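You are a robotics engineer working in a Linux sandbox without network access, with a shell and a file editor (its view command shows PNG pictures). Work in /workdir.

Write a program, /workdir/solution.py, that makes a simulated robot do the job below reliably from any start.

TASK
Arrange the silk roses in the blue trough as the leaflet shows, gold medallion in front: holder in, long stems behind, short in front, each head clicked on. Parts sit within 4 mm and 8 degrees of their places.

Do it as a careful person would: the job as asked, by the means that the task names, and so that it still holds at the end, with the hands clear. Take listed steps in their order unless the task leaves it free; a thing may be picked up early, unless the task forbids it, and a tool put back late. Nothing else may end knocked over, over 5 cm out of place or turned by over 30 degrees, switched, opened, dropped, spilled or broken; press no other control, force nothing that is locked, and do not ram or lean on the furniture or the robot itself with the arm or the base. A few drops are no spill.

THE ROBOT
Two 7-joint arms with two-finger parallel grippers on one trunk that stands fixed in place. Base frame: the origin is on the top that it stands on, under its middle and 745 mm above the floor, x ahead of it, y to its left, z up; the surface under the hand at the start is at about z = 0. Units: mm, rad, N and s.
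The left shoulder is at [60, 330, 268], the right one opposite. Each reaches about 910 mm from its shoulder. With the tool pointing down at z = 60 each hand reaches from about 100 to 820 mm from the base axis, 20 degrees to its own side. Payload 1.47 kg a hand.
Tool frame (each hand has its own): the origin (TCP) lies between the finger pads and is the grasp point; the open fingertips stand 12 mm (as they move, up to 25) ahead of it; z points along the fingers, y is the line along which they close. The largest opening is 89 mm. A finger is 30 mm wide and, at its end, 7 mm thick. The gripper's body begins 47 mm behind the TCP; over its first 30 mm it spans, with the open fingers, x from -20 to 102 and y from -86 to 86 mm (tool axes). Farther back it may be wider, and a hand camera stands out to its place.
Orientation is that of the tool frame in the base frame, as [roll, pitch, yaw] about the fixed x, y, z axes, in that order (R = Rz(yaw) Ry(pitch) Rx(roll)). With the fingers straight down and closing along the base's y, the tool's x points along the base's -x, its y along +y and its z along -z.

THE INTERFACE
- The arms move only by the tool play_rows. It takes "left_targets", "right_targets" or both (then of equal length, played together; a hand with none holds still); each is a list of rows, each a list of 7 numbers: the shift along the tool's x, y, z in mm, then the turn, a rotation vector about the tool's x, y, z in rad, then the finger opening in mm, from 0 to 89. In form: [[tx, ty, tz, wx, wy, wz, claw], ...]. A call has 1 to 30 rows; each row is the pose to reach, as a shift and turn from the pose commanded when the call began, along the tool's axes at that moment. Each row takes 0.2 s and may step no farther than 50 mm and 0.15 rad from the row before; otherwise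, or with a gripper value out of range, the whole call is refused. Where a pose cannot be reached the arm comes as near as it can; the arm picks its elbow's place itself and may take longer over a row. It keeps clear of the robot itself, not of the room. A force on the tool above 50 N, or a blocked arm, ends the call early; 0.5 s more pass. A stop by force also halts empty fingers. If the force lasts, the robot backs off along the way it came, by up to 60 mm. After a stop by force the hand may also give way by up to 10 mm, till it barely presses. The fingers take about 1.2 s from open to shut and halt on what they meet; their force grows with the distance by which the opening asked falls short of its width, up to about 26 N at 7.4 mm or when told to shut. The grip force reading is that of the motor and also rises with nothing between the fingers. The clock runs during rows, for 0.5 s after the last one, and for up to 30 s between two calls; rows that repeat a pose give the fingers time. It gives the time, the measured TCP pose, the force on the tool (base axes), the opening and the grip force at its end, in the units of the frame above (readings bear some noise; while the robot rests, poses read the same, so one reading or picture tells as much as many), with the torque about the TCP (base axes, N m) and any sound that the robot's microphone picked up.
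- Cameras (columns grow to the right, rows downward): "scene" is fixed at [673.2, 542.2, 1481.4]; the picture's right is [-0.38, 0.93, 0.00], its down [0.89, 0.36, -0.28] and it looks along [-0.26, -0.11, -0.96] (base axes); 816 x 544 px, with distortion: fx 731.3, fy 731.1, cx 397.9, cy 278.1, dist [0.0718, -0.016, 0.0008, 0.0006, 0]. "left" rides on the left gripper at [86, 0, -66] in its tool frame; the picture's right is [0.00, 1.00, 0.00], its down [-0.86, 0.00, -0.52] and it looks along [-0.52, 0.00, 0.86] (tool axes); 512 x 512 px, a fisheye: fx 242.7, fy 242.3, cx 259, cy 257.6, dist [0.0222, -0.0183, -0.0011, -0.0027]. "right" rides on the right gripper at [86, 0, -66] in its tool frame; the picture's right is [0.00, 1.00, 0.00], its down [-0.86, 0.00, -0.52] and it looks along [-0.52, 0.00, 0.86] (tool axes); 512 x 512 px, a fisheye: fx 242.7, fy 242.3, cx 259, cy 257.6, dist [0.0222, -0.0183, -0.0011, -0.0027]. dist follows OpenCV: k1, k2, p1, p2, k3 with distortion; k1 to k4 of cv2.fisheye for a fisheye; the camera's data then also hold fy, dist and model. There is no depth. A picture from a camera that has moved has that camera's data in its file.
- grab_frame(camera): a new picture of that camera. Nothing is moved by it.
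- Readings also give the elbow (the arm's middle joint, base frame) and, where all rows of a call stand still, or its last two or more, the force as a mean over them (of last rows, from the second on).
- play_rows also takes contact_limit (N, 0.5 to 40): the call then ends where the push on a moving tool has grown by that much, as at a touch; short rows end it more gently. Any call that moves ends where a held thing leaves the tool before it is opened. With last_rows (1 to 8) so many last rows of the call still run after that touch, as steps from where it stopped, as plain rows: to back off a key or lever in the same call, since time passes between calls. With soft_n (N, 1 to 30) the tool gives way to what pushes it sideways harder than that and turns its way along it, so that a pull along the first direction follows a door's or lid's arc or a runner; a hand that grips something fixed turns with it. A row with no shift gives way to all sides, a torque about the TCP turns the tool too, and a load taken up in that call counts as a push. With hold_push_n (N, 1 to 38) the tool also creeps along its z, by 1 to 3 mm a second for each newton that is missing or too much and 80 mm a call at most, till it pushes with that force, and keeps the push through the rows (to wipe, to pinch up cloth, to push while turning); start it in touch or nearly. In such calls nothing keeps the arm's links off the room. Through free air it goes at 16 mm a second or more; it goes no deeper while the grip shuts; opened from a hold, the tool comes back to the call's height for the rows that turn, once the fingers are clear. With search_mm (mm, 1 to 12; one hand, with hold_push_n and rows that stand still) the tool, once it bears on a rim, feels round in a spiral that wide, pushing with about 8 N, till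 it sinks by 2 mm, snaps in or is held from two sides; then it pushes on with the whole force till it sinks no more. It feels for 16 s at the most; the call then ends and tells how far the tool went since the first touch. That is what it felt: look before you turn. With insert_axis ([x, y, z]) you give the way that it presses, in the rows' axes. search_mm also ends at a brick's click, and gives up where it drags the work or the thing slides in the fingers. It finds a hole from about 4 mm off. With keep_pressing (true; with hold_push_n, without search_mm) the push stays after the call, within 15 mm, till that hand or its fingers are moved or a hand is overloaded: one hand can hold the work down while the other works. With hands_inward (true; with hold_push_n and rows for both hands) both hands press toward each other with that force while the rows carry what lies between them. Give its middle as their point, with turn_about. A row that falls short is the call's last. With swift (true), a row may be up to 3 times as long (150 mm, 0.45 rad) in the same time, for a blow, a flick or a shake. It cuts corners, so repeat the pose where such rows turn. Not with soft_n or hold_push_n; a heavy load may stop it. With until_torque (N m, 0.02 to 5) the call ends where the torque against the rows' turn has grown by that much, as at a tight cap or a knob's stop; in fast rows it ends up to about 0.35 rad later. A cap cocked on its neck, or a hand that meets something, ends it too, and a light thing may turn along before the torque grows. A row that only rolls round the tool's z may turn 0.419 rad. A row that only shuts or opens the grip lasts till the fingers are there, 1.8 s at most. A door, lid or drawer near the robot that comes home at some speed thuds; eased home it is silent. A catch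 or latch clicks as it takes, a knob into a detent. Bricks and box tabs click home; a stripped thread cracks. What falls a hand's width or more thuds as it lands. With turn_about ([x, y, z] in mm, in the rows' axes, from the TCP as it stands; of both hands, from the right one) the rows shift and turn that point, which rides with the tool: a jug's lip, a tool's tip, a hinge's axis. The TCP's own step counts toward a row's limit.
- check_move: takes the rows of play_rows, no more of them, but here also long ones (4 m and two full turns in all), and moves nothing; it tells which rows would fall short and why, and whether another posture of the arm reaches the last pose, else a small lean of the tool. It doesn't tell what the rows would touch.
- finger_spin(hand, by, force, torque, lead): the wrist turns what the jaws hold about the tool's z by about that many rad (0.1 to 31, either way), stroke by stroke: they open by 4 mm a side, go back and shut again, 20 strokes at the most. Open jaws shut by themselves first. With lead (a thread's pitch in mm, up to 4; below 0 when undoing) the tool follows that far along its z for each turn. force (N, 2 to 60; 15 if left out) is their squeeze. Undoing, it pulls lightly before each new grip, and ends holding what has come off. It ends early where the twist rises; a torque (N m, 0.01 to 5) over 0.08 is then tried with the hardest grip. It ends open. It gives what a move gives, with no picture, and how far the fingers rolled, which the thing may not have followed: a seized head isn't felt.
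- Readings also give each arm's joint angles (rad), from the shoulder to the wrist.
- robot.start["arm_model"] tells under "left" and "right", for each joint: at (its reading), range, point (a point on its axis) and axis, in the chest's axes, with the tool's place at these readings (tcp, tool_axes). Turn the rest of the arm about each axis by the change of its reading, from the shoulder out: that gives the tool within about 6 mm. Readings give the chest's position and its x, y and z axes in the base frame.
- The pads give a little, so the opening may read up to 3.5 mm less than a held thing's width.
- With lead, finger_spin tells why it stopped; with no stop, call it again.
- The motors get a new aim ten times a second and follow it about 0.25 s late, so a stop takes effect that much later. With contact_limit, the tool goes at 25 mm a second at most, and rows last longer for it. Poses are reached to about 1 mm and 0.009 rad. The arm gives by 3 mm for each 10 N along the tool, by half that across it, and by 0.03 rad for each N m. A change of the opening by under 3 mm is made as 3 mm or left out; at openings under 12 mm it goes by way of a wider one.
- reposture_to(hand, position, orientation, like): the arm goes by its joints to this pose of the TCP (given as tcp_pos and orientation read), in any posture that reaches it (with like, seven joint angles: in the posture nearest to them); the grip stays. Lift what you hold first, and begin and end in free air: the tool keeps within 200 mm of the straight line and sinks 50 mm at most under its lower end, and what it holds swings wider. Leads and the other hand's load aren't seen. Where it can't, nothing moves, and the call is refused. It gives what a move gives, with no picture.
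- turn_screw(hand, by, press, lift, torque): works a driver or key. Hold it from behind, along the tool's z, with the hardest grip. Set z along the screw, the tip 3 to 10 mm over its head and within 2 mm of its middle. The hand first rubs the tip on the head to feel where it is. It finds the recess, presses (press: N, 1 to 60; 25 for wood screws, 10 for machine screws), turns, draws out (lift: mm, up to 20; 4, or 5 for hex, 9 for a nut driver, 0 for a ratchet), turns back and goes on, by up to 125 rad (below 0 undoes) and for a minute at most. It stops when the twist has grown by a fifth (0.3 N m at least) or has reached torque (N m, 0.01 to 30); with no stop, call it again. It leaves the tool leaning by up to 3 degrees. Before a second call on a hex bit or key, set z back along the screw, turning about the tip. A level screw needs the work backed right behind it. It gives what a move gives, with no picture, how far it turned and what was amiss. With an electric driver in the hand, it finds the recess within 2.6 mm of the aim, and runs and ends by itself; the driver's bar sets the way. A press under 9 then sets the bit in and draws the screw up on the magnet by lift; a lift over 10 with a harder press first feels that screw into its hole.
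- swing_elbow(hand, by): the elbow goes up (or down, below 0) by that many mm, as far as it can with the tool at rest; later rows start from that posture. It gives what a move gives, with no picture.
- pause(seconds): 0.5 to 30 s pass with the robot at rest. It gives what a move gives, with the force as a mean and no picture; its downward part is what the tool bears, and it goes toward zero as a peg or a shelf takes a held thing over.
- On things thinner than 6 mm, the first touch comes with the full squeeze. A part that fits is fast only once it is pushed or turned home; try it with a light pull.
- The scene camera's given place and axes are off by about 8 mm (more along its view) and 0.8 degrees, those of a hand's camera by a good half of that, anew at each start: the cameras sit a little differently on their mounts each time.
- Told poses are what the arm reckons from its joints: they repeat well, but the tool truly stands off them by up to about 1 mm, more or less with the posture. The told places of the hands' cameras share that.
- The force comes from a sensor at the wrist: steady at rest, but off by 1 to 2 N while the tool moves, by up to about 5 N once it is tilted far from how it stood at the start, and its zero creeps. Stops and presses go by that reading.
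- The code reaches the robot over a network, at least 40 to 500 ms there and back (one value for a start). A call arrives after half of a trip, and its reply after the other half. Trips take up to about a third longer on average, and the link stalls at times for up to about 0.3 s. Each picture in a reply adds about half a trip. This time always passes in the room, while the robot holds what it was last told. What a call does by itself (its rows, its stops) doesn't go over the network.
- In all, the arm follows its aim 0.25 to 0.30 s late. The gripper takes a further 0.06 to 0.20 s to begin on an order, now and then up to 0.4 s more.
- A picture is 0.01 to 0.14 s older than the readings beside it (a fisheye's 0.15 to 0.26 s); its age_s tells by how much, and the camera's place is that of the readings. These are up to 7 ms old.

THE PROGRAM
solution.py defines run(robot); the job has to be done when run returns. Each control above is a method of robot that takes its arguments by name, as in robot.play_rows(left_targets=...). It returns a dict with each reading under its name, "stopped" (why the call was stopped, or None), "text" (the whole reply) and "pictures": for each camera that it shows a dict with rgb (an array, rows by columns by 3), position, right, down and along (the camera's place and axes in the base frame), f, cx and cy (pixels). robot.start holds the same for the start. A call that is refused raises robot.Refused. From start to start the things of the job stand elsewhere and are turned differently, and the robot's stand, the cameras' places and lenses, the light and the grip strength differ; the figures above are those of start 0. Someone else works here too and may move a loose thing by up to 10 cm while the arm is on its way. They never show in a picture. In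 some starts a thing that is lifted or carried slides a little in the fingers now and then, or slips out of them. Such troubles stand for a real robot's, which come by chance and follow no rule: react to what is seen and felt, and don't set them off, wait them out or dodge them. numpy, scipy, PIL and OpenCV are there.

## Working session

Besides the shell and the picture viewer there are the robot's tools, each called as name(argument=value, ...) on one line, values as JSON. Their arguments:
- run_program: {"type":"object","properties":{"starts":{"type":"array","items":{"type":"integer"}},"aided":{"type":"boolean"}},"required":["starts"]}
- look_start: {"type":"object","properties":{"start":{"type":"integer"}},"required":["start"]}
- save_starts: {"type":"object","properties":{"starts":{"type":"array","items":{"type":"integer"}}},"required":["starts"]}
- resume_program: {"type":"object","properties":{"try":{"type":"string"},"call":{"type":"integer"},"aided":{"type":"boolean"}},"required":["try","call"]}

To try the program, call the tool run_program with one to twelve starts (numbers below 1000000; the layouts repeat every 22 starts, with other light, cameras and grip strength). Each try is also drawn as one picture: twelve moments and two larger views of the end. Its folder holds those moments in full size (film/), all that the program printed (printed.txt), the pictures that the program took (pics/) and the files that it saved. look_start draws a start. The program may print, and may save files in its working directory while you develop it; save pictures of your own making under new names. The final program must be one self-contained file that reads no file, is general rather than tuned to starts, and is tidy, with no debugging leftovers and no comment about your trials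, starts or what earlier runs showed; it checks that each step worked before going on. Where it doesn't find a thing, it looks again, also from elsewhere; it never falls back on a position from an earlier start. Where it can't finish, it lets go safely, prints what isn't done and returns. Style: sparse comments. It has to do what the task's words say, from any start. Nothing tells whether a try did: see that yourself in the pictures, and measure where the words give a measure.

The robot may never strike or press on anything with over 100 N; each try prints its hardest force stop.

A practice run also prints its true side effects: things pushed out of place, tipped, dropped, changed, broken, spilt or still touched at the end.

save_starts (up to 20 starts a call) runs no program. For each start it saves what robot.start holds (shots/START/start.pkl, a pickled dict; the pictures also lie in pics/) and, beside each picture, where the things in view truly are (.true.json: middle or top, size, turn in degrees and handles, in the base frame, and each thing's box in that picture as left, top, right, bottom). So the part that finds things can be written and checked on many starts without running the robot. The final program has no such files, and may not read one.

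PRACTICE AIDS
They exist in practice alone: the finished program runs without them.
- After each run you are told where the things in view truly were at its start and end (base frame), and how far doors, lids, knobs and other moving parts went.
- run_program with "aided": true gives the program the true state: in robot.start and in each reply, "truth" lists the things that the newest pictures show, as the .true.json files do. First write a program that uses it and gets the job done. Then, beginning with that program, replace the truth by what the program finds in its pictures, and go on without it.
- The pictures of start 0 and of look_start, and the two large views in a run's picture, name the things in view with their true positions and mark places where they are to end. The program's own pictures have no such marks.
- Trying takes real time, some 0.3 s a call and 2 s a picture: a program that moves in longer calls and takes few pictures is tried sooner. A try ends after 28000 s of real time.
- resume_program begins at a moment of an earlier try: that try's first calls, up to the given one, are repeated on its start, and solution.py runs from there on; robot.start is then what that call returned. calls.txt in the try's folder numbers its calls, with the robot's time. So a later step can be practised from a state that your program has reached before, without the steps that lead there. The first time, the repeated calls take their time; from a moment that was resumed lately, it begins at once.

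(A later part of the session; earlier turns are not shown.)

resume_program(try="090_start2216", call=316, aided=true)

```text
start 2216: the program ran to its end; ended at 494 s after 16 calls; force stops 0; side effects: rose stem3 on the floor; picture: runs/093_start2216/film.png
truly, at the start (base frame, mm): blue flower trough middle [299.0, 312.0, 47.0], turned 90.0 degrees; green stem holder middle [444.0, 312.0, 43.0], turned 90.0 degrees; long rose stem middle [276.0, -18.0, 73.0], turned -180.0 degrees; long rose stem middle [276.0, 57.0, 73.0], turned -180.0 degrees; long rose stem middle [275.0, 132.0, 73.0], turned -180.0 degrees; short rose stem middle [471.0, -80.0, 11.0], turned 58.0 degrees; short rose stem middle [406.0, 57.0, 56.0], turned -180.0 degrees; short rose stem middle [405.0, 132.0, 56.0], turned -180.0 degrees; white silk rose middle [403.0, 569.0, 42.0], turned 90.0 degrees; red silk rose middle [284.0, 487.0, 42.0], turned 90.0 degrees; white silk rose middle [283.0, 651.0, 42.0], turned 90.0 degrees; pink silk rose middle [404.0, 487.0, 42.0], turned 90.0 degrees; yellow silk rose middle [403.0, 651.0, 42.0], turned 90.0 degrees; pink silk rose middle [283.0, 569.0, 42.0], turned 90.0 degrees; brown work board middle [344.0, 312.0, 16.0], turned 90.0 degrees
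truly, at the end (base frame, mm): blue flower trough middle [300.0, 312.0, 47.0], turned 90.0 degrees; green stem holder middle [299.0, 311.0, 70.0], turned 90.0 degrees; long rose stem middle [271.0, 244.0, 108.0], turned 90.0 degrees; long rose stem middle [270.0, 377.0, 108.0], turned 90.0 degrees; long rose stem middle [270.0, 311.0, 108.0], turned 90.0 degrees; short rose stem middle [863.0, -824.0, -736.0], turned -160.0 degrees; short rose stem middle [326.0, 377.0, 91.0], turned 90.0 degrees; short rose stem middle [327.0, 310.0, 91.0], turned 91.0 degrees; white silk rose middle [403.0, 569.0, 42.0], turned 90.0 degrees; red silk rose middle [284.0, 487.0, 42.0], turned 90.0 degrees; white silk rose middle [283.0, 651.0, 42.0], turned 90.0 degrees; pink silk rose middle [404.0, 487.0, 42.0], turned 90.0 degrees; yellow silk rose middle [403.0, 651.0, 42.0], turned 90.0 degrees; pink silk rose middle [283.0, 569.0, 42.0], turned 90.0 degrees
[[ 0.8 -0.5  0. ]
 [-0.5 -0.8  0. ]
 [ 0.  -0.  -1. ]]
before tcp [500.1 -97.7  26.5] gap 15.5 F [-0.2  0.4 -0.2] stem in tool [-34.1   0.2  15.5] 96 58.0 ['left_gripper_force: 0.1']
gripped tcp [500.1 -97.6  26.6] gap 8.0 F [-0.4  0.  -0.1] stem in tool [-33.1  -0.4  15.7] 96 58.0 ['left_gripper_force: 28.2']
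25 tcp [500.2 -97.3  52. ] gap 8.0 F [-0.1  0.1 -0.5] stem in tool [-33.1  -0.   16.1] 96 58.0 ['left_gripper_force: 27.8']
```

```bash
cd /workdir && cat dev/build.sh && sh dev/build.sh && wc -l solution.py && cmp solution.py dev/solution_v7.bak && ls
```

```text
cd /workdir
{ cat dev/motion.py; echo; echo; cat dev/vision.py; echo; echo; cat dev/job.py; for f in "$@"; do cat dev/$f.py; done; } > solution.py
python -c "import solution" && wc -l solution.py
1470 solution.py
1470 solution.py
dbg.txt
dev
pics
runs
shots
solution.py
start0
v
```

```bash
cd /workdir && cat dev/job.py
```

```text
# Holes are numbered as in HOLES; the odd ones are in the back row, away from the medallion.
STEMS = {3: "long", 5: "long", 1: "long", 2: "short", 4: "short", 0: "short"}
HEADS = {0: "pink", 2: "yellow", 4: "pink", 1: "white", 3: "red", 5: "white"}
GRASP = {"long": 119.0, "short": 92.0}
ASKEW = math.radians(20)
# Headings at which the pads meet flats of a head's rim; gripped on a corner, it twists.
FLATS = PI / 14 * np.array([1, -1, 3, -3, 13, 15, 7])
CRUISE = 275.0
LENS = np.array([86.0, 0.0, -66.0])
STATIONS = (0, 217, 1.3), (1, 217, -1.4), (1, 165, 1.4), (2, 165, 0), (2, 217, 1.3), (0, 165, -1.3)


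def hand(claw):
    """Boxes (low and high corner, in the tool's axes) round the fingers, links, body, camera and wrist."""
    half = np.array([[[-16, claw / 2 - 9, -330], [16, claw / 2 + 16, 26]], [[-9, 0, -330], [9, 58 + claw / 3, -25]],
                     [[-26, 0, -330], [32, 55, -47]], [[30, 0, -330], [114, 25, -62]],
                     [[-55, 0, -330], [55, 55, -115]]])
    return np.vstack([half, half * [1, -1, 1]])


def around(step, turns):
    """Offsets in a plane, from the middle outward."""
    grid = box(*[np.arange(-turns, turns + 1)] * 2, [0]) @ [[1, 0, 0], [0.5, 0.87, 0], [0, 0, 0]]
    offsets = [step * p for p in grid if np.linalg.norm(p) < turns + 0.1]
    return sorted(offsets, key=lambda p: math.hypot(p[0], 1.1 * p[1]))


def stem_grips(stem):
    """Tool poses that bring the fingertips' lowest edge to a fallen stem's axis. The first one lets it be stood up."""
    neck = min(LENGTH[stem.kind] - 10, 90)
    others = itertools.product((0, 0.25, -0.25, 0.45, -0.45), (0, 0.35, -0.35, 0.7, -0.7),
                               (neck, 24, LENGTH[stem.kind] - 14, 9), (0, PI))
    for roll, lean, along, side in ((0, np.clip(stem.lean - 0.6, 0, 1), neck, PI), *others):
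        R = spin(bearing(stem.R[:, 2])) @ Rot.from_euler("yx", [lean, roll]).as_matrix() @ down(side)
        grasp = stem.point([0, 0, along])
        if R[2, 0] > -0.4 and 15 * abs(roll) < max(grasp[2] - BOARD - 2, 1):
            yield grasp - R @ [np.clip(-45 * R[2, 0], -15, 15), 0, 26], R


def head_grips(head):
    """Tool poses across a fallen head's rim; those that close in its plane and point along its axis come first."""
    axis, poses = head.R[:, 2], []
    for lean, turn in itertools.product((1.1, SIDE[0], 0.6, 0.3, 0), np.arange(12) * PI / 6):
        R = tipped(bearing(axis) + turn, lean) @ down(PI)
        p = head.p - 12 * R[:, 2]
        p[2] += max(BOARD + 3 - (p + R @ [-15, 0, 23])[2], 0)
        if abs(axis @ R[:, 1]) < 0.45:
            poses += [(p, R), (p + 8 * UP, R)]
    return sorted(poses, key=lambda pose: 5 * abs(axis @ pose[1][:, 1]) + axis @ pose[1][:, 2])


class Job:
    def __init__(self, robot):
        self.robot, self.arm = robot, Arm(robot, "left")
        self.mount = np.zeros(6)
        self.board = self.grid = self.trough = self.holder = self.view = None
        self.held = self.width = self.taken = None
        self.stems, self.heads, self.loose, self.sockets = {}, {}, [], []
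        self.chosen, self.gripped = [], []
        self.filled = self.upset = self.firm = False
        self.surveys = 0
        self.troubles = Trouble, robot.Refused, ValueError, cv2.error

    # Moving and looking

    def look(self):
        return View(self.robot.grab_frame(camera="left")["pictures"]["left"], self.arm, self.mount)

    def postures(self, p, R):
        return [q for q in self.arm.chain.postures(p, R) if q[5] * self.arm.wrist > 0]

    def reaches(self, p, R):
        return bool(self.postures(p, R))

    def strain(self, p, heading):
        """How far the last joint is turned at this pose."""
        return min((abs(q[6]) for q in self.postures(p, down(heading))), default=PI)

    def obstacles(self):
        handle = Thing("handle", self.trough.p, self.trough.R)
        return np.vstack([thing.cloud() for thing in (*self.loose, *self.placed(), *self.sockets, self.trough, handle)])

    def clear(self, p, R, heights=(0,), margin=5):
        """Whether the hand keeps off all known things, at this pose raised by each of the heights."""
        points, boxes = ((self.obstacles() - p) @ R)[:, None], hand(1.4 * self.width if self.held else self.arm.claw)
        return not any((abs(points - z * R[2] - boxes.mean(1)) < np.ptp(boxes, axis=1) / 2 + margin).all(2).any()
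                       for z in heights)

    def forearm_clear(self, p, R):
        lines = [np.linspace(*self.arm.chain.forward(q)[2][3:5], 8) for q in self.postures(p, R)]
        return np.linalg.norm(self.obstacles()[:, None] - np.vstack(lines), axis=2).min() > 110

    def room(self, p, R, margin=5):
        """Whether the hand can come straight down to this pose. It chooses the wrist's posture for that."""
        behind = (p - 330 * R[:, 2] - self.board.p) @ self.board.R[:, 1]
        if behind < 205 - margin and self.clear(p, R, range(7, 170, 20), margin):
            for _ in range(2):
                if self.reaches(p, R) and self.reaches(at(p, CRUISE), R) and self.forearm_clear(p, R):
                    return True
                self.arm.wrist *= -1
        return False

    def rise(self, z=CRUISE, gently=0):
        if gently:
            self.arm.shift(gently * UP, step=6)
        for _ in range(3):
            if self.arm.p[2] < z - 5:
                self.arm.shift((z - self.arm.p[2]) * UP, step=25)
        if self.held:
            self.holding()

    def fly(self, *poses):
        """Go over the things to the first of these poses that is in reach."""
        for p, R in sorted(poses, key=lambda pose: not self.reaches(*pose)):
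            if self.arm.travel(p, R):
                return
            if self.held:
                self.holding()
            if self.arm.stopped:
                raise Trouble("the arm met something on its way")
        raise Trouble("a place is out of reach")

    def hover(self, p, headings, ahead=0.0):
        """Fly to one of these headings, with the point ahead of the TCP at p."""
        self.fly(*[(p - ahead * way(a), down(a)) for a in headings])

    def ease(self, p, R=None, step=8, limit=4):
        if not self.arm.move(p, R, step=step, contact_limit=limit):
            raise Trouble("the hand touched something")

    def spot_board(self):
        """Find the work board from high up. Its y axis points back toward the arm."""
        chain, views = self.arm.chain, []
        self.rise(360)
        self.surveys += 1
        for turn in (0.3, -0.2, -0.7):
            self.hover(at(chain.shoulder + (300 + 30 * self.surveys) * way(turn), 360), (PI, 2.5, 3.8))
            views.append(self.look())
        grid = Grid(Thing("table", at(chain.shoulder + 300 * way(0), 0)), 1400, 1600, 8)
        board = find_outline(views, grid, "board", (760, 320, BOARD))
        if board is None:
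            raise Trouble("the board isn't seen")
        self.board = board.moved(0, spin(PI * (board.R[:, 1] @ (board.p - chain.shoulder) > 0)), board.p)
        self.grid, chain.ahead = Grid(self.board, 1000, 420, 2), -self.board.R[:, 1]

    def survey(self, reach=340):
        """Pictures along a zigzag over the board, from other places each time."""
        self.rise()
        self.surveys += 1
        xs, y = np.linspace(-reach, reach, round(reach / 75) + 1 + self.surveys % 2), 20 * ((self.surveys + 1) % 3) - 50
        views = []
        for k, x in enumerate(xs[::-1] if (self.arm.p - self.board.p) @ self.board.R[:, 0] > 0 else xs):
            p = self.board.point([x, y + 30 * (-1) ** k, CRUISE])
            self.hover(p, self.board.yaw + PI / 2 + np.array([0, -0.65, 0.65]))
            views.append(self.look())
        return views

    def lengthwise(self, thing):
        return thing.yaw % PI + np.array([0, PI])

    def nearer_first(self, headings):
        return sorted(headings, key=lambda a: abs(wrap(a - self.arm.yaw)))

    def place(self, hole):
        return at(self.trough.point(HOLES[hole]), TOP)

    def placed(self):
        return [thing.on(self.trough) for thing in (*self.stems.values(), *self.heads.values())]

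    def in_hand(self):
        return [self.held.on(self.arm)] if self.held else []

    def refit_trough(self, views, trough, blurs=(3, 1)):
        things = [thing.on(trough) for thing in (*self.stems.values(), *self.heads.values())] + self.in_hand()
        cover = "filled trough" if self.filled else "trough"
        return fit(without(views, things), cover, trough, (9, 9, 0, 0, 0, 0.2), blurs=blurs)

    def track(self):
        """Find the trough again from where the hand is. True if it is where it was."""
        self.view = self.look()
        seen = self.refit_trough([self.view], self.trough)
        if seen.share > 0.8 and np.abs(seen.point(HOLES) - self.trough.point(HOLES)).max() < 3.5:
            return True
        seen = self.refit_trough([self.view], seen, (5, 2, 1))
        self.trough = seen if seen.share > 0.8 else self.spot_trough(self.survey(200))
        return False

    def approach(self, go):
        """Make a move that depends on the trough's place, till the trough is found where it was."""
        for _ in range(4):
            go()
            if self.held:
                self.holding()
            if self.track():
                return
        raise Trouble("the trough doesn't stay put")

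    def spot_trough(self, views):
        seen = find_outline(views, self.grid, "trough", (210, 105, 82))
        if seen is None:
            raise Trouble("the trough isn't seen")
        if self.trough and seen.R[:, 0] @ self.trough.R[:, 0] < 0:
            seen = seen.moved(0, spin(PI), seen.p)
        return self.refit_trough(nearest(views, seen.p, 2), seen, (5, 2, 1))

    def tool_pose(self, target):
        """The pose of the tool that brings the held thing to target."""
        R = target.R @ self.held.R.T
        return target.p - R @ self.held.p, R

    def take(self, thing, width):
        self.arm.grip(0)
        if abs(self.arm.gap - width) > 3.5:
            self.arm.grip(min(89, width + 25))
            raise Trouble(f"the grip missed ({thing.kind})")
        held, pads = thing.seen_from(self.arm), np.array([1, 0, 1])
        self.held = Thing(held.kind, held.p * pads, turning(held.R[:, 2], held.R[:, 2] * pads) @ held.R)
        self.width, self.taken = width, Thing("tool", self.arm.p, self.arm.R)

    def lift(self, z=CRUISE):
        """Raise what was gripped. If it is caught, a light and steady pull eases it out."""
        arm = self.arm
        free, rest = arm.p[2] + 22, arm.force[2]
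        arm.shift(25 * UP, step=6, contact_limit=5)
        for _ in range(40):
            if arm.p[2] > free:
                return self.rise(z)
            arm.shift(np.clip(3 - 0.3 * (rest - arm.force[2]), 0, 3) * UP, settle=12)
        self.release(self.width + 12)
        raise Trouble("it is caught")

    def holding(self):
        if self.arm.gap < 0.6 * self.width:
            kind, self.held = self.held.kind, None
            raise Trouble(f"it slipped out of the fingers ({kind})")

    def release(self, claw):
        self.arm.grip(claw)
        self.held = None

    def lower(self):
        """Lower the held thing onto the board, let go and rise."""
        arm = self.arm
        lowest = self.held.on(arm).cloud()[:, 2].min()
        if arm.shift((BOARD + 20 - lowest) * UP, step=12, contact_limit=3):
            arm.shift(-36 * UP, step=2, contact_limit=2)
        self.release(min(89, self.width + 20))
        self.rise(gently=40)

    def laying(self, p, heading):
        """How the held thing may come to lie at p, and the tool's poses to leave it there and to take it again."""
        thing = self.held.on(self.arm)
        if thing.kind in LENGTH:
            laid = lying(at(p, BOARD + 9), way(heading), [thing.kind])[1]
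            turned = Thing(thing.kind, laid.p, spin(heading - bearing(thing.R[:, 2])) @ thing.R)
            return laid, self.tool_pose(turned), next(stem_grips(laid))
        laid, aslant = Thing(thing.kind, at(p, SIDE[1]), tipped(heading, SIDE[0])), math.atan2(*-self.held.R[::2, 2])
        R = tipped(heading + PI * (aslant < -0.1), np.clip(-aslant, -0.45, 1.1)) @ down(PI)
        return laid, (laid.p - R @ self.held.p, R), head_grips(laid)[0]

    def lay_down(self):
        """Lay the held thing on another, free part of the board, where there is room to take it again."""
        taken = np.vstack([self.obstacles(), self.held.on(self.taken).middle()])[:, :2]
        length, gap = (LENGTH[self.held.kind], 35) if self.held.kind in LENGTH else (0, 55)
        places = self.board.point(box((0, 45, -45, 90, -90, 150, -150), (-100, -70, -125), [0]))
        for p, a in itertools.product(places, self.board.yaw + PI / 4 * np.array([0, 4, 1, 3, 5, 7, 2, 6])):
            laid, tool, again = self.laying(p, a)
            ends = laid.point(np.outer((0, 0.5, 1), length * UP))[:, None, :2]
            if np.linalg.norm(taken - ends, axis=2).min() > gap and self.room(*again, 12) and self.room(*tool):
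                self.fly((at(tool[0], CRUISE), tool[1]))
                self.lower()
                return laid
        raise Trouble("there is no free place on the board")

    def set_down(self):
        """Put a stem on a free place, a head or the holder back where it was taken."""
        self.rise(CRUISE + 30)
        if self.held.kind in LENGTH:
            return self.lay_down()
        p, R = self.taken.p, self.taken.R
        self.fly((at(p, CRUISE), R))
        self.ease(p + 25 * UP, R, step=20)
        self.arm.move(p - 2 * UP, R, step=2, contact_limit=3)
        self.release(self.width + 22)

    def inspect(self, thing):
        """Pictures of a fallen thing from three sides."""
        middle, views = thing.middle(), []
        for turn in (0.5, 2.6, 4.7):
            self.rise()
            self.hover(at(middle, CRUISE), bearing(thing.R[:, 2]) + turn + np.array([0, 0.4, -0.4]))
            for z in np.arange(middle[2] + 100, CRUISE, 25):
                if self.clear(at(middle, z - 5), self.arm.R, range(0, 140, 20)):
                    self.ease(at(middle, z), step=20)
                    break
            views.append(self.look())
        return views

    def reach_down(self, grips, ahead):
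        """Come down to just over a grip that has room, if possible with the point ahead of the TCP at a new place."""
        self.rise()
        for again, margin, (p, R) in itertools.product((False, True), (5, 0), grips):
            if any(span(p + ahead * R[:, 2], tried) < 8 for tried in self.gripped) == again and self.room(p, R, margin):
                self.fly((at(p, CRUISE), R))
                if self.arm.can_move(p - 5 * UP):
                    break
        else:
            raise Trouble("there is no room for the hand")
        self.gripped.append(p + ahead * R[:, 2])
        self.ease(p + 45 * UP, R, step=15)
        self.ease(p + 14 * UP, R, step=8)
        return p, R

    # Trough and holder

    def prepare(self):
        """Find trough and holder, calibrate the camera on the holder's holes, and find the front."""
< truncated lines 318-573 >
...+ ring(5, 0)], 1)
                    self.sight(view, "stem on holder", (0.5, 0.4, 2, 0.012, 0.03, 0.2), (2, 1))
                if np.linalg.norm(before.p - self.held.p) < 2:
                    break
            if self.peck(hole, goal, self.trough.yaw + turn, rings):
                return
        raise Trouble("the stem doesn't go into its hole")

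    def measure(self, view, hole, *turns):
        """The stem in a hole as a view shows it, tried with these turns; None if it isn't seen there."""
        stem = self.stems[hole].on(self.trough)
        things = [thing for thing in self.placed() if span(thing.p, stem.p) > 10] + self.in_hand()
        view.hide([part for thing in things for part in thing.parts()], 2)
        guesses = [stem.moved(0, spin(turn), stem.p) for turn in turns]
        seen = max((fit([view], "stem on holder", guess, (2, 2, 0, 0, 0, 0.3)) for guess in guesses),
                   key=lambda seen: seen.gain)
        return seen if seen.share > 0.5 and span(seen.p, stem.p) < 9 else None

    def check_stem(self, hole):
        """Look down on a stem in its hole, and turn it if its leaves don't run along the trough."""
        arm = self.arm
        for turns in (3, 2, 1, 0):
            self.rise(225)
            self.hover(at(self.place(hole), 225), arm.yaw + np.array([0, 0.3, -0.3, PI]), LENS[0])
            stem = self.measure(self.look(), hole, 0, PI / 3, -PI / 3)
            if stem is None:
                del self.stems[hole]
                raise Trouble("the stem isn't in its hole")
            self.stems[hole] = stem.seen_from(self.trough)
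            error = wrap(self.trough.yaw - stem.yaw, PI)
            if not turns or abs(error) < 0.075:
                return
            above, headings = at(stem.p, 225), self.lengthwise(self.trough) - np.sign(error) * ASKEW - error
            self.hover(above, sorted(headings, key=lambda a: max(self.strain(above, a), self.strain(above, a + error))))
            self.ease(at(stem.p, FLOOR + GRASP[stem.kind]))
            arm.grip(0)
            arm.move(arm.p, down(arm.yaw + error), contact_limit=6)
            arm.grip(24)

    def study_fallen(self, stem):
        grid = Grid(Thing("board", at(stem.middle(), 0)), 200, 200, 2)
        found = find_fallen(self.inspect(stem), grid, self.trough, self.loose + self.placed(), [stem.kind], [stem])
        if not found or found[0].share < 0.65:
            raise Trouble("the stem isn't where it was")
        return found[0]

    def grip_fallen(self, stem):
        p, R = self.reach_down(stem_grips(stem), 26)
        height = p[2] + 26 * R[2, 2] - 15 * abs(R[2, 0]) - BOARD
        self.arm.move(p - (height + 3 if 6 < height < 18 else 9) * UP, R, step=2, contact_limit=3)
        if self.arm.p[2] > p[2] - 1.5:
            raise Trouble("the fingers don't get down beside the stem")
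        self.take(stem, 8)
        self.gripped = []
        self.lift(CRUISE + 30)

    def stand_up(self, stem, hole):
        """Take a fallen stem aslant, if need be after moving it to a free place, and put it in with a tilted hand."""
        for _ in range(3):
            self.arm.grip(16)
            self.grip_fallen(self.study_fallen(stem))
            if self.held.R[2, 2] < -0.7:
                for turn in sorted(np.arange(16) * PI / 8, key=lambda a: abs(wrap(a, PI))):
                    upright = Thing(stem.kind, at(self.place(hole), FLOOR), self.trough.R @ spin(turn))
                    if self.room(*self.tool_pose(upright)):
                        self.put_stem(hole, turn)
                        self.rise()
                        self.arm.wrist = -1
                        return self.hover(at(upright.p, CRUISE), self.lengthwise(self.trough), LENS[0])
                raise Trouble("there is no room for the hand at the hole")
            stem = self.lay_down()
        raise Trouble("the stem can't be taken so that it will stand up")

    def tries(self, thing):
        return sum(span(thing.middle(), p) < 20 for p in self.chosen)

    def choose(self, kind):
        """The next thing of a kind: what lies on the trough comes first, what lies or has failed before comes last."""
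        if not any(thing.kind == kind for thing in self.loose):
            self.take_stock()
        things = [thing for thing in self.loose if thing.kind == kind]
        if not things:
            raise Trouble("none is seen")
        thing = min(things, key=lambda thing: (
            not within(self.trough, thing.middle(), 0), self.tries(thing), thing.lean > 0.1,
            span(thing.p, self.trough.p)))
        self.chosen.append(thing.middle())
        self.loose.remove(thing)
        return thing

    def plant(self, hole):
        stem = self.choose(STEMS[hole])
        if stem.lean > 0.1 or within(self.trough, stem.p, 15) or self.tries(stem) > 2:
            self.upset = True
            self.stand_up(stem, hole)
        else:
            self.pick_stem(stem, hole)
            self.put_stem(hole)
        self.check_stem(hole)

    def take_stock(self):
        self.arm.grip(89)
        views, grid, self.loose = self.survey(), Grid(self.board, 760, 300, 2), []
        for colour in sorted(set(HEADS.values())):
            wanted = sum(HEADS[hole] == colour and hole not in self.heads for hole in HEADS)
            heads = find_heads(views, grid, self.trough, colour)
            if len(heads) < wanted:
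                heads += [head for head in sorted(find_heads(views, grid, self.trough, colour, True), key=self.tries)
                          if all(span(head.p, other.p) > 40 for other in heads)]
            self.loose += heads[:wanted]
        self.loose += find_standing(views, self.grid, self.trough)
        known = self.loose + self.placed()
        missing = [kind for kind in LENGTH for _ in range(3 - sum(thing.kind == kind for thing in known))]
        if missing:
            self.loose += find_fallen(views, self.grid, self.trough, known, sorted(set(missing)))[:len(missing)]

    # Heads

    def pick_head(self, head, hole):
        def merit(a):
            pick, put = down(head.yaw + a), down(self.trough.yaw + a)
            return (not self.clear(head.p + 5 * UP, pick), not self.reaches(at(head.p, 240), pick),
                    not self.reaches(at(self.place(hole), CRUISE), put))

        self.rise()
        self.arm.claw = 70
        heading = head.yaw + min(FLATS, key=merit)
        self.hover(at(head.p, CRUISE), [heading])
        for z in (140, 100):
            self.ease(at(head.p, z), down(heading), step=20)
            view, before = self.look(), head
            head = fit([view], head.kind, head, (9, 9, 0, 0, 0, 0), blurs=(5, 2, 1))
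            if head.share < 0.8 or shade(view, head) != head.kind:
                raise Trouble("the head isn't where it was")
        if span(before.p, head.p) > 4:
            raise Trouble("the head has moved")
        self.ease(head.p + 5 * UP, down(heading))
        self.take(head, 48)
        if head.p[2] > 46:
            self.sockets.append(Thing("pin", at(head.p, BOARD)))
        self.lift()

    def fetch_head(self, head, hole):
        """Take a head that may have fallen. It is set down as upright as the wrist allows, till it stands."""
        for _ in range(6):
            self.arm.grip(66)
            head = fit_head(without(self.inspect(head), [*self.loose, *self.placed(), self.trough]), head)
            if head.share < 0.6:
                raise Trouble("the head isn't where it was")
            if head.lean < 0.1:
                return self.pick_head(Thing(head.kind, head.p, self.board.R), hole)
            self.ease(*self.reach_down(head_grips(head), -60), step=3)
            self.take(head, 48)
            self.gripped = []
            self.lift()
            head = self.lay_down()
        raise Trouble("the head doesn't stand up")

    def put_head(self, hole):
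        arm, kind = self.arm, self.held.kind
        seat = FLOOR + LENGTH[STEMS[hole]] + 21
        turns = np.array([a for a in (self.held.yaw, self.held.yaw + PI, *FLATS) if abs(wrap(a, PI)) < 0.8])
        self.approach(lambda: self.hover(at(self.stems[hole].on(self.trough).p, CRUISE), self.trough.yaw + turns))
        goal, R = (self.measure(self.view, hole, 0) or self.stems[hole].on(self.trough)).p, arm.R.copy()
        upright = lambda p, z: Thing(kind, at(p, z), down(bearing(R[:, 0])) @ self.held.R)
        outward = at(goal - arm.chain.shoulder, 0) / span(goal, arm.chain.shoulder)
        self.ease(*self.tool_pose(upright(goal, seat + 22)), step=12)
        level, highest = seat + 18, seat + 8
        for offset in around(1.7, 1) + around(1.7, 3):
            self.aim(upright(goal + R @ offset, level))
            arm.shift((seat - 6 - level) * UP, step=2.5, contact_limit=3)
            self.holding()
            z = self.held.on(arm).p[2]
            highest = max(highest, z)
            if z < highest - 2:
                arm.shift(-14 * (UP + 0.3 * outward), step=1.5, contact_limit=19)
                if "snap" in arm.text:
                    arm.move(*self.tool_pose(upright(self.place(hole), self.held.on(arm).p[2] + 0.5)), contact_limit=8)
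                    self.release(62)
                    self.heads[hole] = Thing(kind, at(self.place(hole), seat + 2.5)).seen_from(self.trough)
                    return
            level = highest + 3
            arm.shift((level - self.held.on(arm).p[2]) * UP)
        raise Trouble("the head doesn't click on")

    def spot_head(self, views, hole):
        head = self.heads[hole].on(self.trough)
        others = [self.heads[other].on(self.trough) for other in self.heads if other != hole]
        seen = fit(without(views, others), head.kind, head, (4, 4, 0, 0, 0, 0))
        if seen.share < 0.6 or span(seen.p, head.p) > 10:
            del self.heads[hole]
            raise Trouble(f"the {head.kind} head isn't on its stem")
        return seen

    def crown(self, hole):
        (self.fetch_head if self.upset else self.pick_head)(self.choose(HEADS[hole]), hole)
        self.put_head(hole)
        self.rise(self.arm.p[2] + 55)
        self.spot_head([self.look()], hole)

    def draw_upright(self, head, shift):
        top = head.p + 35.5 * UP
        self.ease(at(top, CRUISE), step=20)
        self.ease(top + 8 * UP)
        self.arm.shift(-14 * UP, step=1, contact_limit=1.5)
        self.arm.shift(shift - UP, step=1.5)
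        self.rise(gently=10)

    def draw_holder(self, head, offset, common):
        """Draw the holder by a back rose, which goes beyond its place by the play of the stem in its hole."""
        arm, play = self.arm, 1.5 * common / np.linalg.norm(common)
        arm.grip(70)
        self.hover(at(head.p, CRUISE), self.nearer_first(self.trough.yaw + FLATS[[0, 1, 4, 5]]))
        self.ease(head.p + 5 * UP)
        arm.grip(0)
        for shift in (-offset - play, play):
            arm.shift(shift, step=1.5, settle=1, contact_limit=8)
        arm.grip(70)
        self.rise(gently=30)

    def straighten(self):
        """Draw roses that lean upright with the fingertips, and the holder to the middle if all stand aside."""
        for rounds in (4, 3, 2, 1, 0):
            self.arm.grip(0)
            views = self.look_over()
            heads = {hole: self.spot_head(views, hole) for hole in list(self.heads)}
            offsets = {hole: at(head.p - self.place(hole), 0) for hole, head in heads.items()}
            common = np.median([np.zeros(3), *offsets.values()], 0)
            amiss = [hole for hole, offset in offsets.items()
                     if max(span(offset, common), np.linalg.norm(offset)) > (3 if rounds else 4)]
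            if not amiss:
                return
            leaning = [hole for hole in amiss if span(offsets[hole], common) > 2]
            for hole in leaning if rounds else []:
                self.draw_upright(heads[hole], common - offsets[hole])
            if rounds and np.linalg.norm(common) > 1 and 3 in heads and 3 not in leaning:
                self.draw_holder(heads[3], offsets[3], common)
        raise Trouble("a rose is still off its place")

    # The whole job

    def attempt(self, name, step, done=lambda: False, tries=4):
        for _ in range(tries):
            try:
                step()
                return True
            except self.troubles as trouble:
                print(f"{name}: {trouble}")
                self.recover()
                self.loose, self.arm.wrist, self.upset = [], -1, True
                if done():
                    return True
        return False

    def recover(self):
        for let_go in (self.set_down, self.set_down, self.lower):
            try:
                if self.held:
                    let_go()
                return self.rise()
            except self.troubles as trouble:
                print(f"letting go: {trouble}")

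    def recheck(self, hole):
        self.rise()
        self.arm.grip(24)
        self.hover(at(self.place(hole), CRUISE), self.nearer_first(self.lengthwise(self.trough)), LENS[0])
        self.check_stem(hole)

    def plant_all(self):
        for tries in (6, 4):
            for hole, kind in STEMS.items():
                if hole not in self.stems:
                    self.attempt(f"{kind} stem", lambda: self.plant(hole), lambda: hole in self.stems, tries)
            for hole in list(self.stems) if self.upset else []:
                self.attempt("checking a stem", lambda: self.recheck(hole), lambda: hole not in self.stems, 2)
            self.upset = False

    def crown_all(self):
        self.loose = []
        for last, (hole, colour) in itertools.product((False, True), HEADS.items()):
            # A back head waits for the one before it, as it would be in the fingers' way.
            if hole in self.stems and hole not in self.heads and (last or hole % 2 == 0 or hole - 1 in self.heads):
                self.attempt(f"{colour} head", lambda: self.crown(hole))
        if not self.attempt("looking the roses over", self.straighten, tries=2):
            print("not done: the roses may lean")

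    def park_right(self):
        right = Arm(self.robot, "right")
        if right.p[1] > -250:
            right.move(at(right.p, max(right.p[2], 330)))
            right.move(np.array([480, -380, 380]), down(PI / 2), step=40)

    def run(self):
        self.park_right()
        if (self.attempt("finding the trough", self.prepare) and self.attempt("holder", self.put_holder)
                and self.attempt("holder's seat", self.check_holder)):
            self.plant_all()
            self.crown_all()
        else:
            print("not done: holder")
        for wanted, done, name in ((STEMS, self.stems, "stem"), (HEADS, self.heads, "head")):
            for hole in sorted(set(wanted) - set(done)):
                print(f"not done: {wanted[hole]} {name} in place {hole}")
        self.rise(330)


def run(robot):
    Job(robot).run()
```

```bash
cd /workdir && sed -n 316,575p dev/job.py
```

```text
    def prepare(self):
        """Find trough and holder, calibrate the camera on the holder's holes, and find the front."""
        self.arm.grip(89)
        self.spot_board()
        self.arm.wrist = -1
        views = self.survey()
        self.holder = self.spot_holder(views)
        for _ in range(4):
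            sights = []
            for k, z, aside in STATIONS:
                heading = bearing(self.holder.p - self.arm.chain.shoulder) + 1.1 + 2 * k
                self.hover(at(self.holder.p - 70 * way(heading + aside), z), heading + np.array([0, 0.4, -0.4]))
                view = self.look()
                match = match_holes(view, TOP - 27, 0.15)
                if match:
                    sights.append((view, *match))
                    self.holder = match[0]
            if len(sights) > 4:
                mount, self.holder, error = calibrate(sights)
                if error < 0.5:
                    break
            else:
                self.holder = self.spot_holder(self.survey())
        else:
            raise Trouble("the camera couldn't be calibrated")
        self.mount = mount
        self.trough = self.spot_trough([view.place(mount) for view in views])
        self.overlook()
        self.find_front()

    def find_front(self):
        """Look at the trough's far side: it bears the medallion, or it is plain blue and is the back."""
        if self.trough.R[:, 1] @ (self.trough.p - self.arm.chain.shoulder) > 0:
            self.trough = self.trough.moved(0, spin(PI), self.trough.p)
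        middle, plain = self.trough.point(box(np.arange(-6, 7, 2), [-52], np.arange(54, 67, 2))), 0
        headings = self.trough.yaw - PI / 2 + np.array([0, 0.5, -0.5, 1, -1])
        for aside in (0, 50, -50, 90, -90):
            self.hover(self.trough.point([aside, -150, 215]), headings, LENS[0])
            view = self.look()
            gold, blue = (np.nan_to_num(view.sample(COVER[cover](view), middle)).mean() for cover in ("gold", "trough"))
            if gold > 0.3:
                return
            plain += blue > 0.6
            if plain == 2:
                self.trough = self.trough.moved(0, spin(PI), self.trough.p)
                return
        raise Trouble("the medallion isn't seen")

    def spot_holder(self, views):
        matches = [(span(view.p, match[0].p), match[0]) for view in views
                   for match in [match_holes(view, TOP - 27, 0.15)] if match]
        if not matches:
            raise Trouble("the holder isn't seen")
        return min(matches, key=lambda match: match[0])[1]

    def overlook(self):
        """Measure the empty trough from straight above."""
        self.rise(215)
        self.approach(lambda: self.hover(at(self.trough.p, 215), self.lengthwise(self.trough), 60))
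        self.trough = self.refit_trough([self.view], self.trough)

    def pick_holder(self):
        arm = self.arm
        arm.grip(89)
        self.overlook()
        for _ in range(6):
            self.hover(at(self.holder.p, 215), self.lengthwise(self.holder))
            before = self.holder
            self.ease(at(before.p, 150), step=20)
            match = match_holes(self.look(), TOP - 27, 0.04)
            self.holder = match[0] if match else self.spot_holder(self.survey())
            if match and span(before.p, self.holder.p) < 1.5:
                break
            self.rise(215)
        else:
            raise Trouble("the holder doesn't stay put")
        heading = arm.yaw + wrap(self.holder.yaw - arm.yaw, PI)
        arm.claw = 40
        self.ease(at(self.holder.p, 115), down(heading), step=15)
        self.ease(at(self.holder.p, 81), down(heading))
        self.take(Thing("holder", self.holder.p, spin(heading)), 10)
        self.lift(228)

    def put_holder(self):
        arm = self.arm
        self.pick_holder()
        for _ in range(2):
            self.track()
            self.hover(at(self.trough.p, 228), self.nearer_first(self.lengthwise(self.trough)))
            level = lambda p, z: Thing("holder", at(p, z), spin(arm.yaw + wrap(self.trough.yaw - arm.yaw, PI)))
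            for z in (150, 135):
                self.holding()
                seen = fit([self.look()], "holder", self.held.on(arm), (3, 1, 5, 0.01, 0.03, 0.05), arm.R, arm.p)
                self.held = seen.seen_from(arm)
                arm.move(*self.tool_pose(level(self.trough.p, z)), step=10, contact_limit=5)
            for offset in around(2.2, 1):
                self.aim(level(self.trough.p + offset, 135), 5)
                if arm.shift(-16 * UP, step=3, contact_limit=5):
                    arm.shift(-46 * UP, step=5, contact_limit=6)
                self.holding()
                if self.held.on(arm).p[2] < TOP + 15:
                    self.release(40)
                    self.filled = True
                    return self.rise(215)
                arm.shift((135 - self.held.on(arm).p[2]) * UP, step=8)
            self.rise(228)
            self.hover(at(self.holder.p, 228), self.lengthwise(self.holder))
        raise Trouble("the holder doesn't go into the trough")

    def look_over(self):
        """Pictures of the trough from two opposite sides, in which the camera's errors cancel."""
        self.rise(330)
        views = []
        for heading in self.nearer_first(self.lengthwise(self.trough)):
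            self.hover(at(self.trough.p, 330), heading + np.array([0, 0.4, -0.4]), LENS[0])
            views.append(self.look())
        return views

    def check_holder(self):
        self.arm.grip(89)
        for turn in (0, 1, -1):
            self.approach(lambda: self.hover(at(self.trough.p, 215), self.lengthwise(self.trough) + turn, 40))
            match = match_holes(self.view, TOP, 0.025)
            if match and span(match[0].p, self.trough.p) < 6:
                self.trough = self.refit_trough(self.look_over(), self.trough)
                return
        raise Trouble("the holder doesn't sit in the trough")

    # Stems

    def pick_stem(self, stem, hole):
        arm, length = self.arm, LENGTH[stem.kind]
        goal, foot = self.place(hole), stem.p[2]
        self.rise()
        facing = stem.yaw + PI * (way(stem.yaw) @ way(self.board.yaw + 1) < 0)
        self.hover(at(stem.p, 230), facing + np.array([0.8, 0.8 + PI, -0.8, PI - 0.8]))
        arm.grip(24)
        views = [self.look()]
        stem = self.study(views, stem)

        def merit(a):
            pick, put = down(stem.yaw + a), down(self.trough.yaw + a)
            return (not self.clear(at(stem.p, foot + GRASP[stem.kind]), pick),
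                    not (self.reaches(at(goal, 310), put) and self.reaches(at(stem.p, 230), pick)))

        heading = stem.yaw + min((ASKEW, PI - ASKEW, -ASKEW, PI + ASKEW), key=merit)
        self.hover(at(stem.p, 230), [heading])
        self.ease(at(stem.p, foot + length + 42), down(heading), step=15)
        views.append(self.look())
        seen = self.study(views, stem)
        if span(seen.p, stem.p) > 4 or seen.kind != stem.kind:
            raise Trouble("the stem has moved")
        heading += wrap(seen.yaw - stem.yaw, PI)
        self.ease(at(seen.p, seen.p[2] + length + 30), down(heading))
        self.ease(at(seen.p, seen.p[2] + GRASP[stem.kind]), down(heading))
        self.take(Thing(seen.kind, seen.p, seen.R), 8)
        self.sockets.append(Thing("socket", at(seen.p, BOARD)))
        self.lift(GRASP[stem.kind] + 160)

    def study(self, views, stem):
        """A standing stem's length, place and heading, from close by."""
        guesses = [Thing(kind, stem.p, spin(stem.yaw + turn), stem.sunk) for kind in LENGTH for turn in (0, PI)]
        doubt = (4, 4, 0.5 * len(views) - 0.5, 0, 0, 0.3)
        seen = max((fit(views, "stem", guess, doubt) for guess in guesses), key=lambda seen: seen.gain)
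        if seen.share < 0.75:
            raise Trouble("the stem isn't where it was")
        return seen

    def spot_hole(self, view, hole):
        spots = [spot for spot in view.hit(view.holes(), TOP) if span(spot, self.place(hole)) < 7]
        return spots[0] if spots else self.place(hole)

    def pinch(self):
        """Where the pads hold the stem, in the tool's axes."""
        return self.held.point([0, 0, (15 * UP - self.held.p) @ self.held.R[:, 2]])

    def sight(self, view, cover, doubt, blurs):
        """Measure the held stem in a view. Its turn about the upright is left as it was."""
        arm = self.arm
        self.holding()
        view.hide([part for thing in self.placed() for part in thing.parts()], 2)
        view.hide([arm.p + box((-16, 16), (-9, 9), (-25, 28)) @ arm.R.T], 1)
        stem, pivot = self.held.on(arm), arm.p + arm.R @ self.pinch()
        axes = np.column_stack([np.cross(stem.R[:, 2], arm.R[:, 1]), arm.R[:, 1], -stem.R[:, 2]])
        seen = fit([view], cover, stem, doubt, axes, pivot, blurs)
        self.held = Thing(stem.kind, seen.p, seen.R @ spin(stem.yaw - seen.yaw)).seen_from(arm)

    def gauge(self):
        """Measure a stem that is held aslant. Its grip stays trusted unless it has clearly turned in the fingers."""
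        arm, gripped, pinch = self.arm, self.held, self.pinch()
        for aside in (30, -60, 90, -120, 0):
            view, = without([self.look()], [*self.loose, *self.placed(), self.trough])
            foot = gripped.on(arm).point(box(*[np.arange(-8, 9, 2)] * 2, (-10, 0, 15)))
            if np.isfinite(view.sample(view.light, foot)).all() or not aside:
                break
            arm.shift(aside * arm.R[:, 1], step=20)
        self.sight(view, "stem", (3, 0.5, 4, 0.05, 0.15, 0.5), (3, 1))
        ray, across = self.held.p - LENS, np.cross(self.held.R[:, 2], [0, 1, 0])
        self.firm = self.firm and abs(across @ gripped.R[:, 2]) < 0.08
        if self.firm:
            self.held = gripped
            self.sight(view, "stem", (0, 0.5, 3, 0.05, 0, 0.5), (3, 1))
        else:
            self.held = self.held.moved(ray * ((pinch - self.held.p) @ across) / (ray @ across))

    def aim(self, target, limit=3):
        """Bring the held thing to target, closing the gap that the first move leaves."""
        p, R = self.tool_pose(target)
        for _ in range(3):
            moved = self.arm.move(p, R, step=8, settle=1, contact_limit=limit)
            if not moved or span(self.held.on(self.arm).p, target.p) < 0.25:
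                break

    def peck(self, hole, goal, yaw, rings):
        """Try the held stem at goal and round about it till it sinks in, and let go. False if it doesn't."""
        arm, kind = self.arm, self.held.kind
        level, touched = TOP + 7, False
        for offset in [np.zeros(3)] + around(0.9, rings):
            self.aim(Thing(kind, at(goal + spin(arm.yaw) @ offset, level), spin(yaw)))
            arm.shift((TOP - 8 - level) * UP, step=2, contact_limit=2.5)
            if not arm.stopped:
                arm.shift((FLOOR - 7 - self.held.on(arm).p[2]) * UP, step=5, contact_limit=4)
            self.holding()
            foot = self.held.on(arm).p
            if foot[2] < TOP - 12:
                # The holder has some play in the trough; the stem draws it to the middle.
                arm.shift(self.place(hole) - goal, contact_limit=5)
                self.release(24)
                stem = Thing(kind, at(self.place(hole), FLOOR), spin(yaw), TOP - FLOOR)
                self.stems[hole] = stem.seen_from(self.trough)
                return True
            if not touched or foot[2] > TOP + 0.5:
                # The touch tells how far along the stem, or else along the line of sight, the foot is.
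                ray, touched = self.held.R[:, 2] if self.firm else self.held.p - LENS, True
                foot = self.held.p + ray * (TOP - foot[2]) / (arm.R @ ray)[2]
                self.held = Thing(kind, foot, turning(self.held.R[:, 2], self.pinch() - foot) @ self.held.R)
            level = self.held.on(arm).p[2] + 2.5
            arm.shift(2.5 * UP)
        return False

    def put_stem(self, hole, turn=0):
        """Put the held stem into a hole, its leaves turned by so much from the trough's length."""
        def over(goal, z):
            return self.tool_pose(Thing(self.held.kind, at(goal, z), self.trough.R @ spin(turn)))

        self.approach(lambda: self.fly(over(self.place(hole), 200)))
        goal, aslant = self.spot_hole(self.view, hole), self.held.R[2, 2] > -0.95
        for rings in (1, 2, 3):
            self.firm = aslant and rings == 1
            if aslant:
                self.ease(*over(goal, 200), step=12)
                self.gauge()
            for _ in range(2):
                self.ease(*over(goal, TOP + 28), step=12)
                before, view = self.held, self.look()
                goal = self.spot_hole(view, hole)
                if not aslant:
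                    view.hide([goal + ring(5, 0)], 1)
                    self.sight(view, "stem on holder", (0.5, 0.4, 2, 0.012, 0.03, 0.2), (2, 1))
                if np.linalg.norm(before.p - self.held.p) < 2:
```

```bash
cd /workdir && cat dev/motion.py; ls runs | tail -30
```

```text
"""Arrange the silk roses in the blue trough with the left arm and its camera. Units: mm, rad, N."""
import copy
import itertools
import math

import cv2
import numpy as np
from scipy.optimize import least_squares
from scipy.spatial.transform import Rotation as Rot

PI = math.pi
UP = np.array([0.0, 0.0, 1.0])


def wrap(a, period=2 * PI):
    return (a + period / 2) % period - period / 2


def way(a):
    return np.array([math.cos(a), math.sin(a), 0.0])


def at(p, z):
    return np.array([p[0], p[1], z], float)


def span(a, b):
    return math.hypot(a[0] - b[0], a[1] - b[1])


def down(yaw):
    """Tool axes with the fingers straight down and the camera's side toward yaw."""
    return np.column_stack([way(yaw), way(yaw - PI / 2), -UP])


def turning(a, b):
    """The shortest turn from direction a to direction b."""
    axis = np.cross(a, b)
    return Rot.from_rotvec(axis / max(np.linalg.norm(axis), 1e-9) * math.atan2(np.linalg.norm(axis), a @ b)).as_matrix()


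def bearing(d):
    return math.atan2(d[1], d[0])


class Trouble(Exception):
    pass


class Chain:
    """Kinematics of one arm, used to keep its elbow out of the room behind the robot."""

    def __init__(self, start, side):
        model, chest = start["arm_model"][side], np.array(start["chest position"])
        self.zero, self.limits = np.array(model["at"]), np.array(model["range"])
        self.points, self.tcp = np.array(model["point"]) + chest, np.array(model["tcp"]) + chest
        self.axes = np.array([a / np.linalg.norm(a) for a in np.array(model["axis"])])
        self.tool = np.array(model["tool_axes"]).T
        self.shoulder, self.ahead = self.points[0], way(0)

    def forward(self, q):
        R, t, points, axes = np.eye(3), np.zeros(3), [], []
        turns = Rot.from_rotvec(self.axes * (q - self.zero)[:, None]).as_matrix()
        for p, a, turn in zip(self.points, self.axes, turns):
            points.append(R @ p + t)
            axes.append(R @ a)
            t, R = t + R @ (p - turn @ p), R @ turn
        return R @ self.tcp + t, R @ self.tool, np.array(points), np.array(axes)

    def solve(self, p, R, q):
        """Joint angles near q for a pose; None if there are none. The wrist rolls only for a tilted tool."""
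        for _ in range(40):
            here, turned, points, axes = self.forward(q)
            error = np.r_[p - here, 300 * Rot.from_matrix(R @ turned.T).as_rotvec()]
            if np.linalg.norm(error) < 0.5:
                q = np.r_[q[:6], wrap(q[6])]
                room = np.minimum(q - self.limits[:, 0], self.limits[:, 1] - q)
                return q if room.min() > 0.05 and room[6] > 0.15 and q[3] > 0.6 else None
            J = np.vstack([np.cross(axes, here - points).T, 300 * axes.T])
            J[:, 4 if R[2, 2] < -0.98 else 2] = 0
            step = J.T @ np.linalg.solve(J @ J.T + 25 * np.eye(6), error)
            q = q + step / max(1.0, np.abs(step).max() / 0.3)
        return None

    def postures(self, p, R):
        """Postures for a pose that keep the camera off the robot's columns and the elbow forward."""
        if min(span(p + 90 * R[:, 0], column) for column in ((0, 0), self.shoulder)) < 110:
            return []
        outward = bearing(p - self.shoulder)
        roll = bearing(R[:, 0]) - outward
        found = []
        for q5, q6, q7 in ((2.95, -1.2, roll - PI), (0.0, 1.2, roll)):
            for lean in (-0.35, 0.35):
                q = self.solve(p, R, np.array([-outward, lean, 0.0, 2.1, q5, q6, q7]))
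                if q is not None and abs(q[2]) < 1.9:
                    found.append(q)
        return [q for q in found if ((self.forward(q)[2][2:4] - self.shoulder) @ self.ahead).min() > -175]

    def direct(self, q0, q1, floor, tilt):
        """Whether the joints' straight way keeps the tool up and near its line, so that the arm makes no detour."""
        path = np.array([(p, R[:, 2]) for p, R, _, _ in map(self.forward, np.linspace(q0, q1, 11))])
        astray = np.linalg.norm(path - np.linspace(path[0], path[-1], 11), axis=2)
        return path[:, 0, 2].min() > floor - 12 and (astray < (120, tilt)).all()


class Arm:
    def __init__(self, robot, side):
        self.robot, self.side = robot, side
        self.chain = Chain(robot.start, side)
        self.read(robot.start)
        self.claw, self.wrist = 89.0, np.sign(self.q[5])

    def read(self, reply):
        get = lambda key: np.array(reply[f"{self.side}_{key}"], float)
        self.p, self.q, self.force = get("tcp_pos"), get("joint angles"), get("ft_force")
        self.R = Rot.from_euler("xyz", get("orientation")).as_matrix()
        self.yaw = bearing(self.R[:, 0])
        self.gap, self.text, self.stopped = float(get("finger_gap")), reply["text"], reply["stopped"]

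    def play(self, rows, **options):
        rows = [[float(v) for v in row] + [float(self.claw)] for row in rows]
        self.read(self.robot.play_rows(**{f"{self.side}_targets": rows}, **options))

    def shift(self, d, turn=(0, 0, 0), step=30, settle=0, **options):
        """Straight move by d (base axes). True if nothing stopped it."""
        d, turn = self.R.T @ np.asarray(d, float), np.asarray(turn, float)
        n = min(30 - settle, math.ceil(max(np.linalg.norm(d) / step, np.linalg.norm(turn) / 0.14, 1)))
        self.play([np.r_[d, turn] * min(k / n, 1) for k in range(1, n + settle + 1)], **options)
        return not self.stopped and "out of reach" not in self.text

    def move(self, p, R=None, **options):
        R = down(self.yaw) if R is None else R
        return self.shift(p - self.p, Rot.from_matrix(self.R.T @ R).as_rotvec(), **options)

    def can_move(self, p):
        """Whether a straight move to p stays in reach and off the robot itself."""
        row = [float(v) for v in (*self.R.T @ (p - self.p), 0, 0, 0, self.claw)]
        return "fall short" not in self.robot.check_move(**{f"{self.side}_targets": [row]})["text"]

    def grip(self, claw):
        self.claw = claw
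        self.play([np.zeros(6)] * 2)

    def swing(self, q, floor, splits=3):
        """Go by the joints to posture q, in shorter hops where one would dip or stray, or is refused."""
        p, R = self.chain.forward(q)[:2]
        if not splits or self.chain.direct(self.q, q, floor, 1 if self.claw else 0.1):
            try:
                self.read(self.robot.reposture_to(
                    hand=self.side, position=p.tolist(), like=q.tolist(),
                    orientation=Rot.from_matrix(R).as_euler("xyz").tolist()))
                return not self.stopped and np.linalg.norm(self.p - p) < 15
            except self.robot.Refused:
                if not splits:
                    return False
        half = (self.q + q) / 2
        p, R = self.chain.forward(half)[:2]
        raised = self.chain.solve(at(p, max(p[2], floor)), R, half)
        return self.swing(half if raised is None else raised, floor, splits - 1) and self.swing(q, floor, splits - 1)

    def travel(self, p, R):
        """Go through free air to a pose, in a posture that keeps the elbow clear."""
        floor = min(self.p[2], p[2])
        cost = lambda q: (q[5] * self.wrist < 0, np.abs(q - self.q)[:4].max())
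        for q in sorted(self.chain.postures(p, R), key=cost):
            if (q[5] * self.q[5] > 0 or self.turn_wrist()) and self.swing(q, floor):
                return True
            if self.stopped:
                break
        return False

    def turn_wrist(self):
        """Turn the wrist over, in the free air ahead. Turned over, it lets the elbow stay farther forward."""
        chain = self.chain
        options = chain.postures(chain.shoulder + 350 * chain.ahead + 60 * UP, down(bearing(chain.ahead) + PI / 2))
        for sign in (np.sign(self.q[5]), -np.sign(self.q[5])):
            q = min((q for q in options if q[5] * sign > 0), key=lambda q: np.abs(q - self.q)[:4].max())
            if not self.swing(q, min(self.p[2], 280)):
                return False
        return True
086_start2209
086_start2210
087_start2202
087_start2210
088_start1003
088_start1015
088_start1128
088_start2202
089_start1003
089_start1005
089_start1008
089_start1044
089_start120
089_start2202
089_start2210
089_start680
090_start2211
090_start2212
090_start2213
090_start2214
090_start2215
090_start2216
090_start2217
090_start2218
090_start2219
090_start2220
090_start2221
091_start2216
092_start2216
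093_start2216
```

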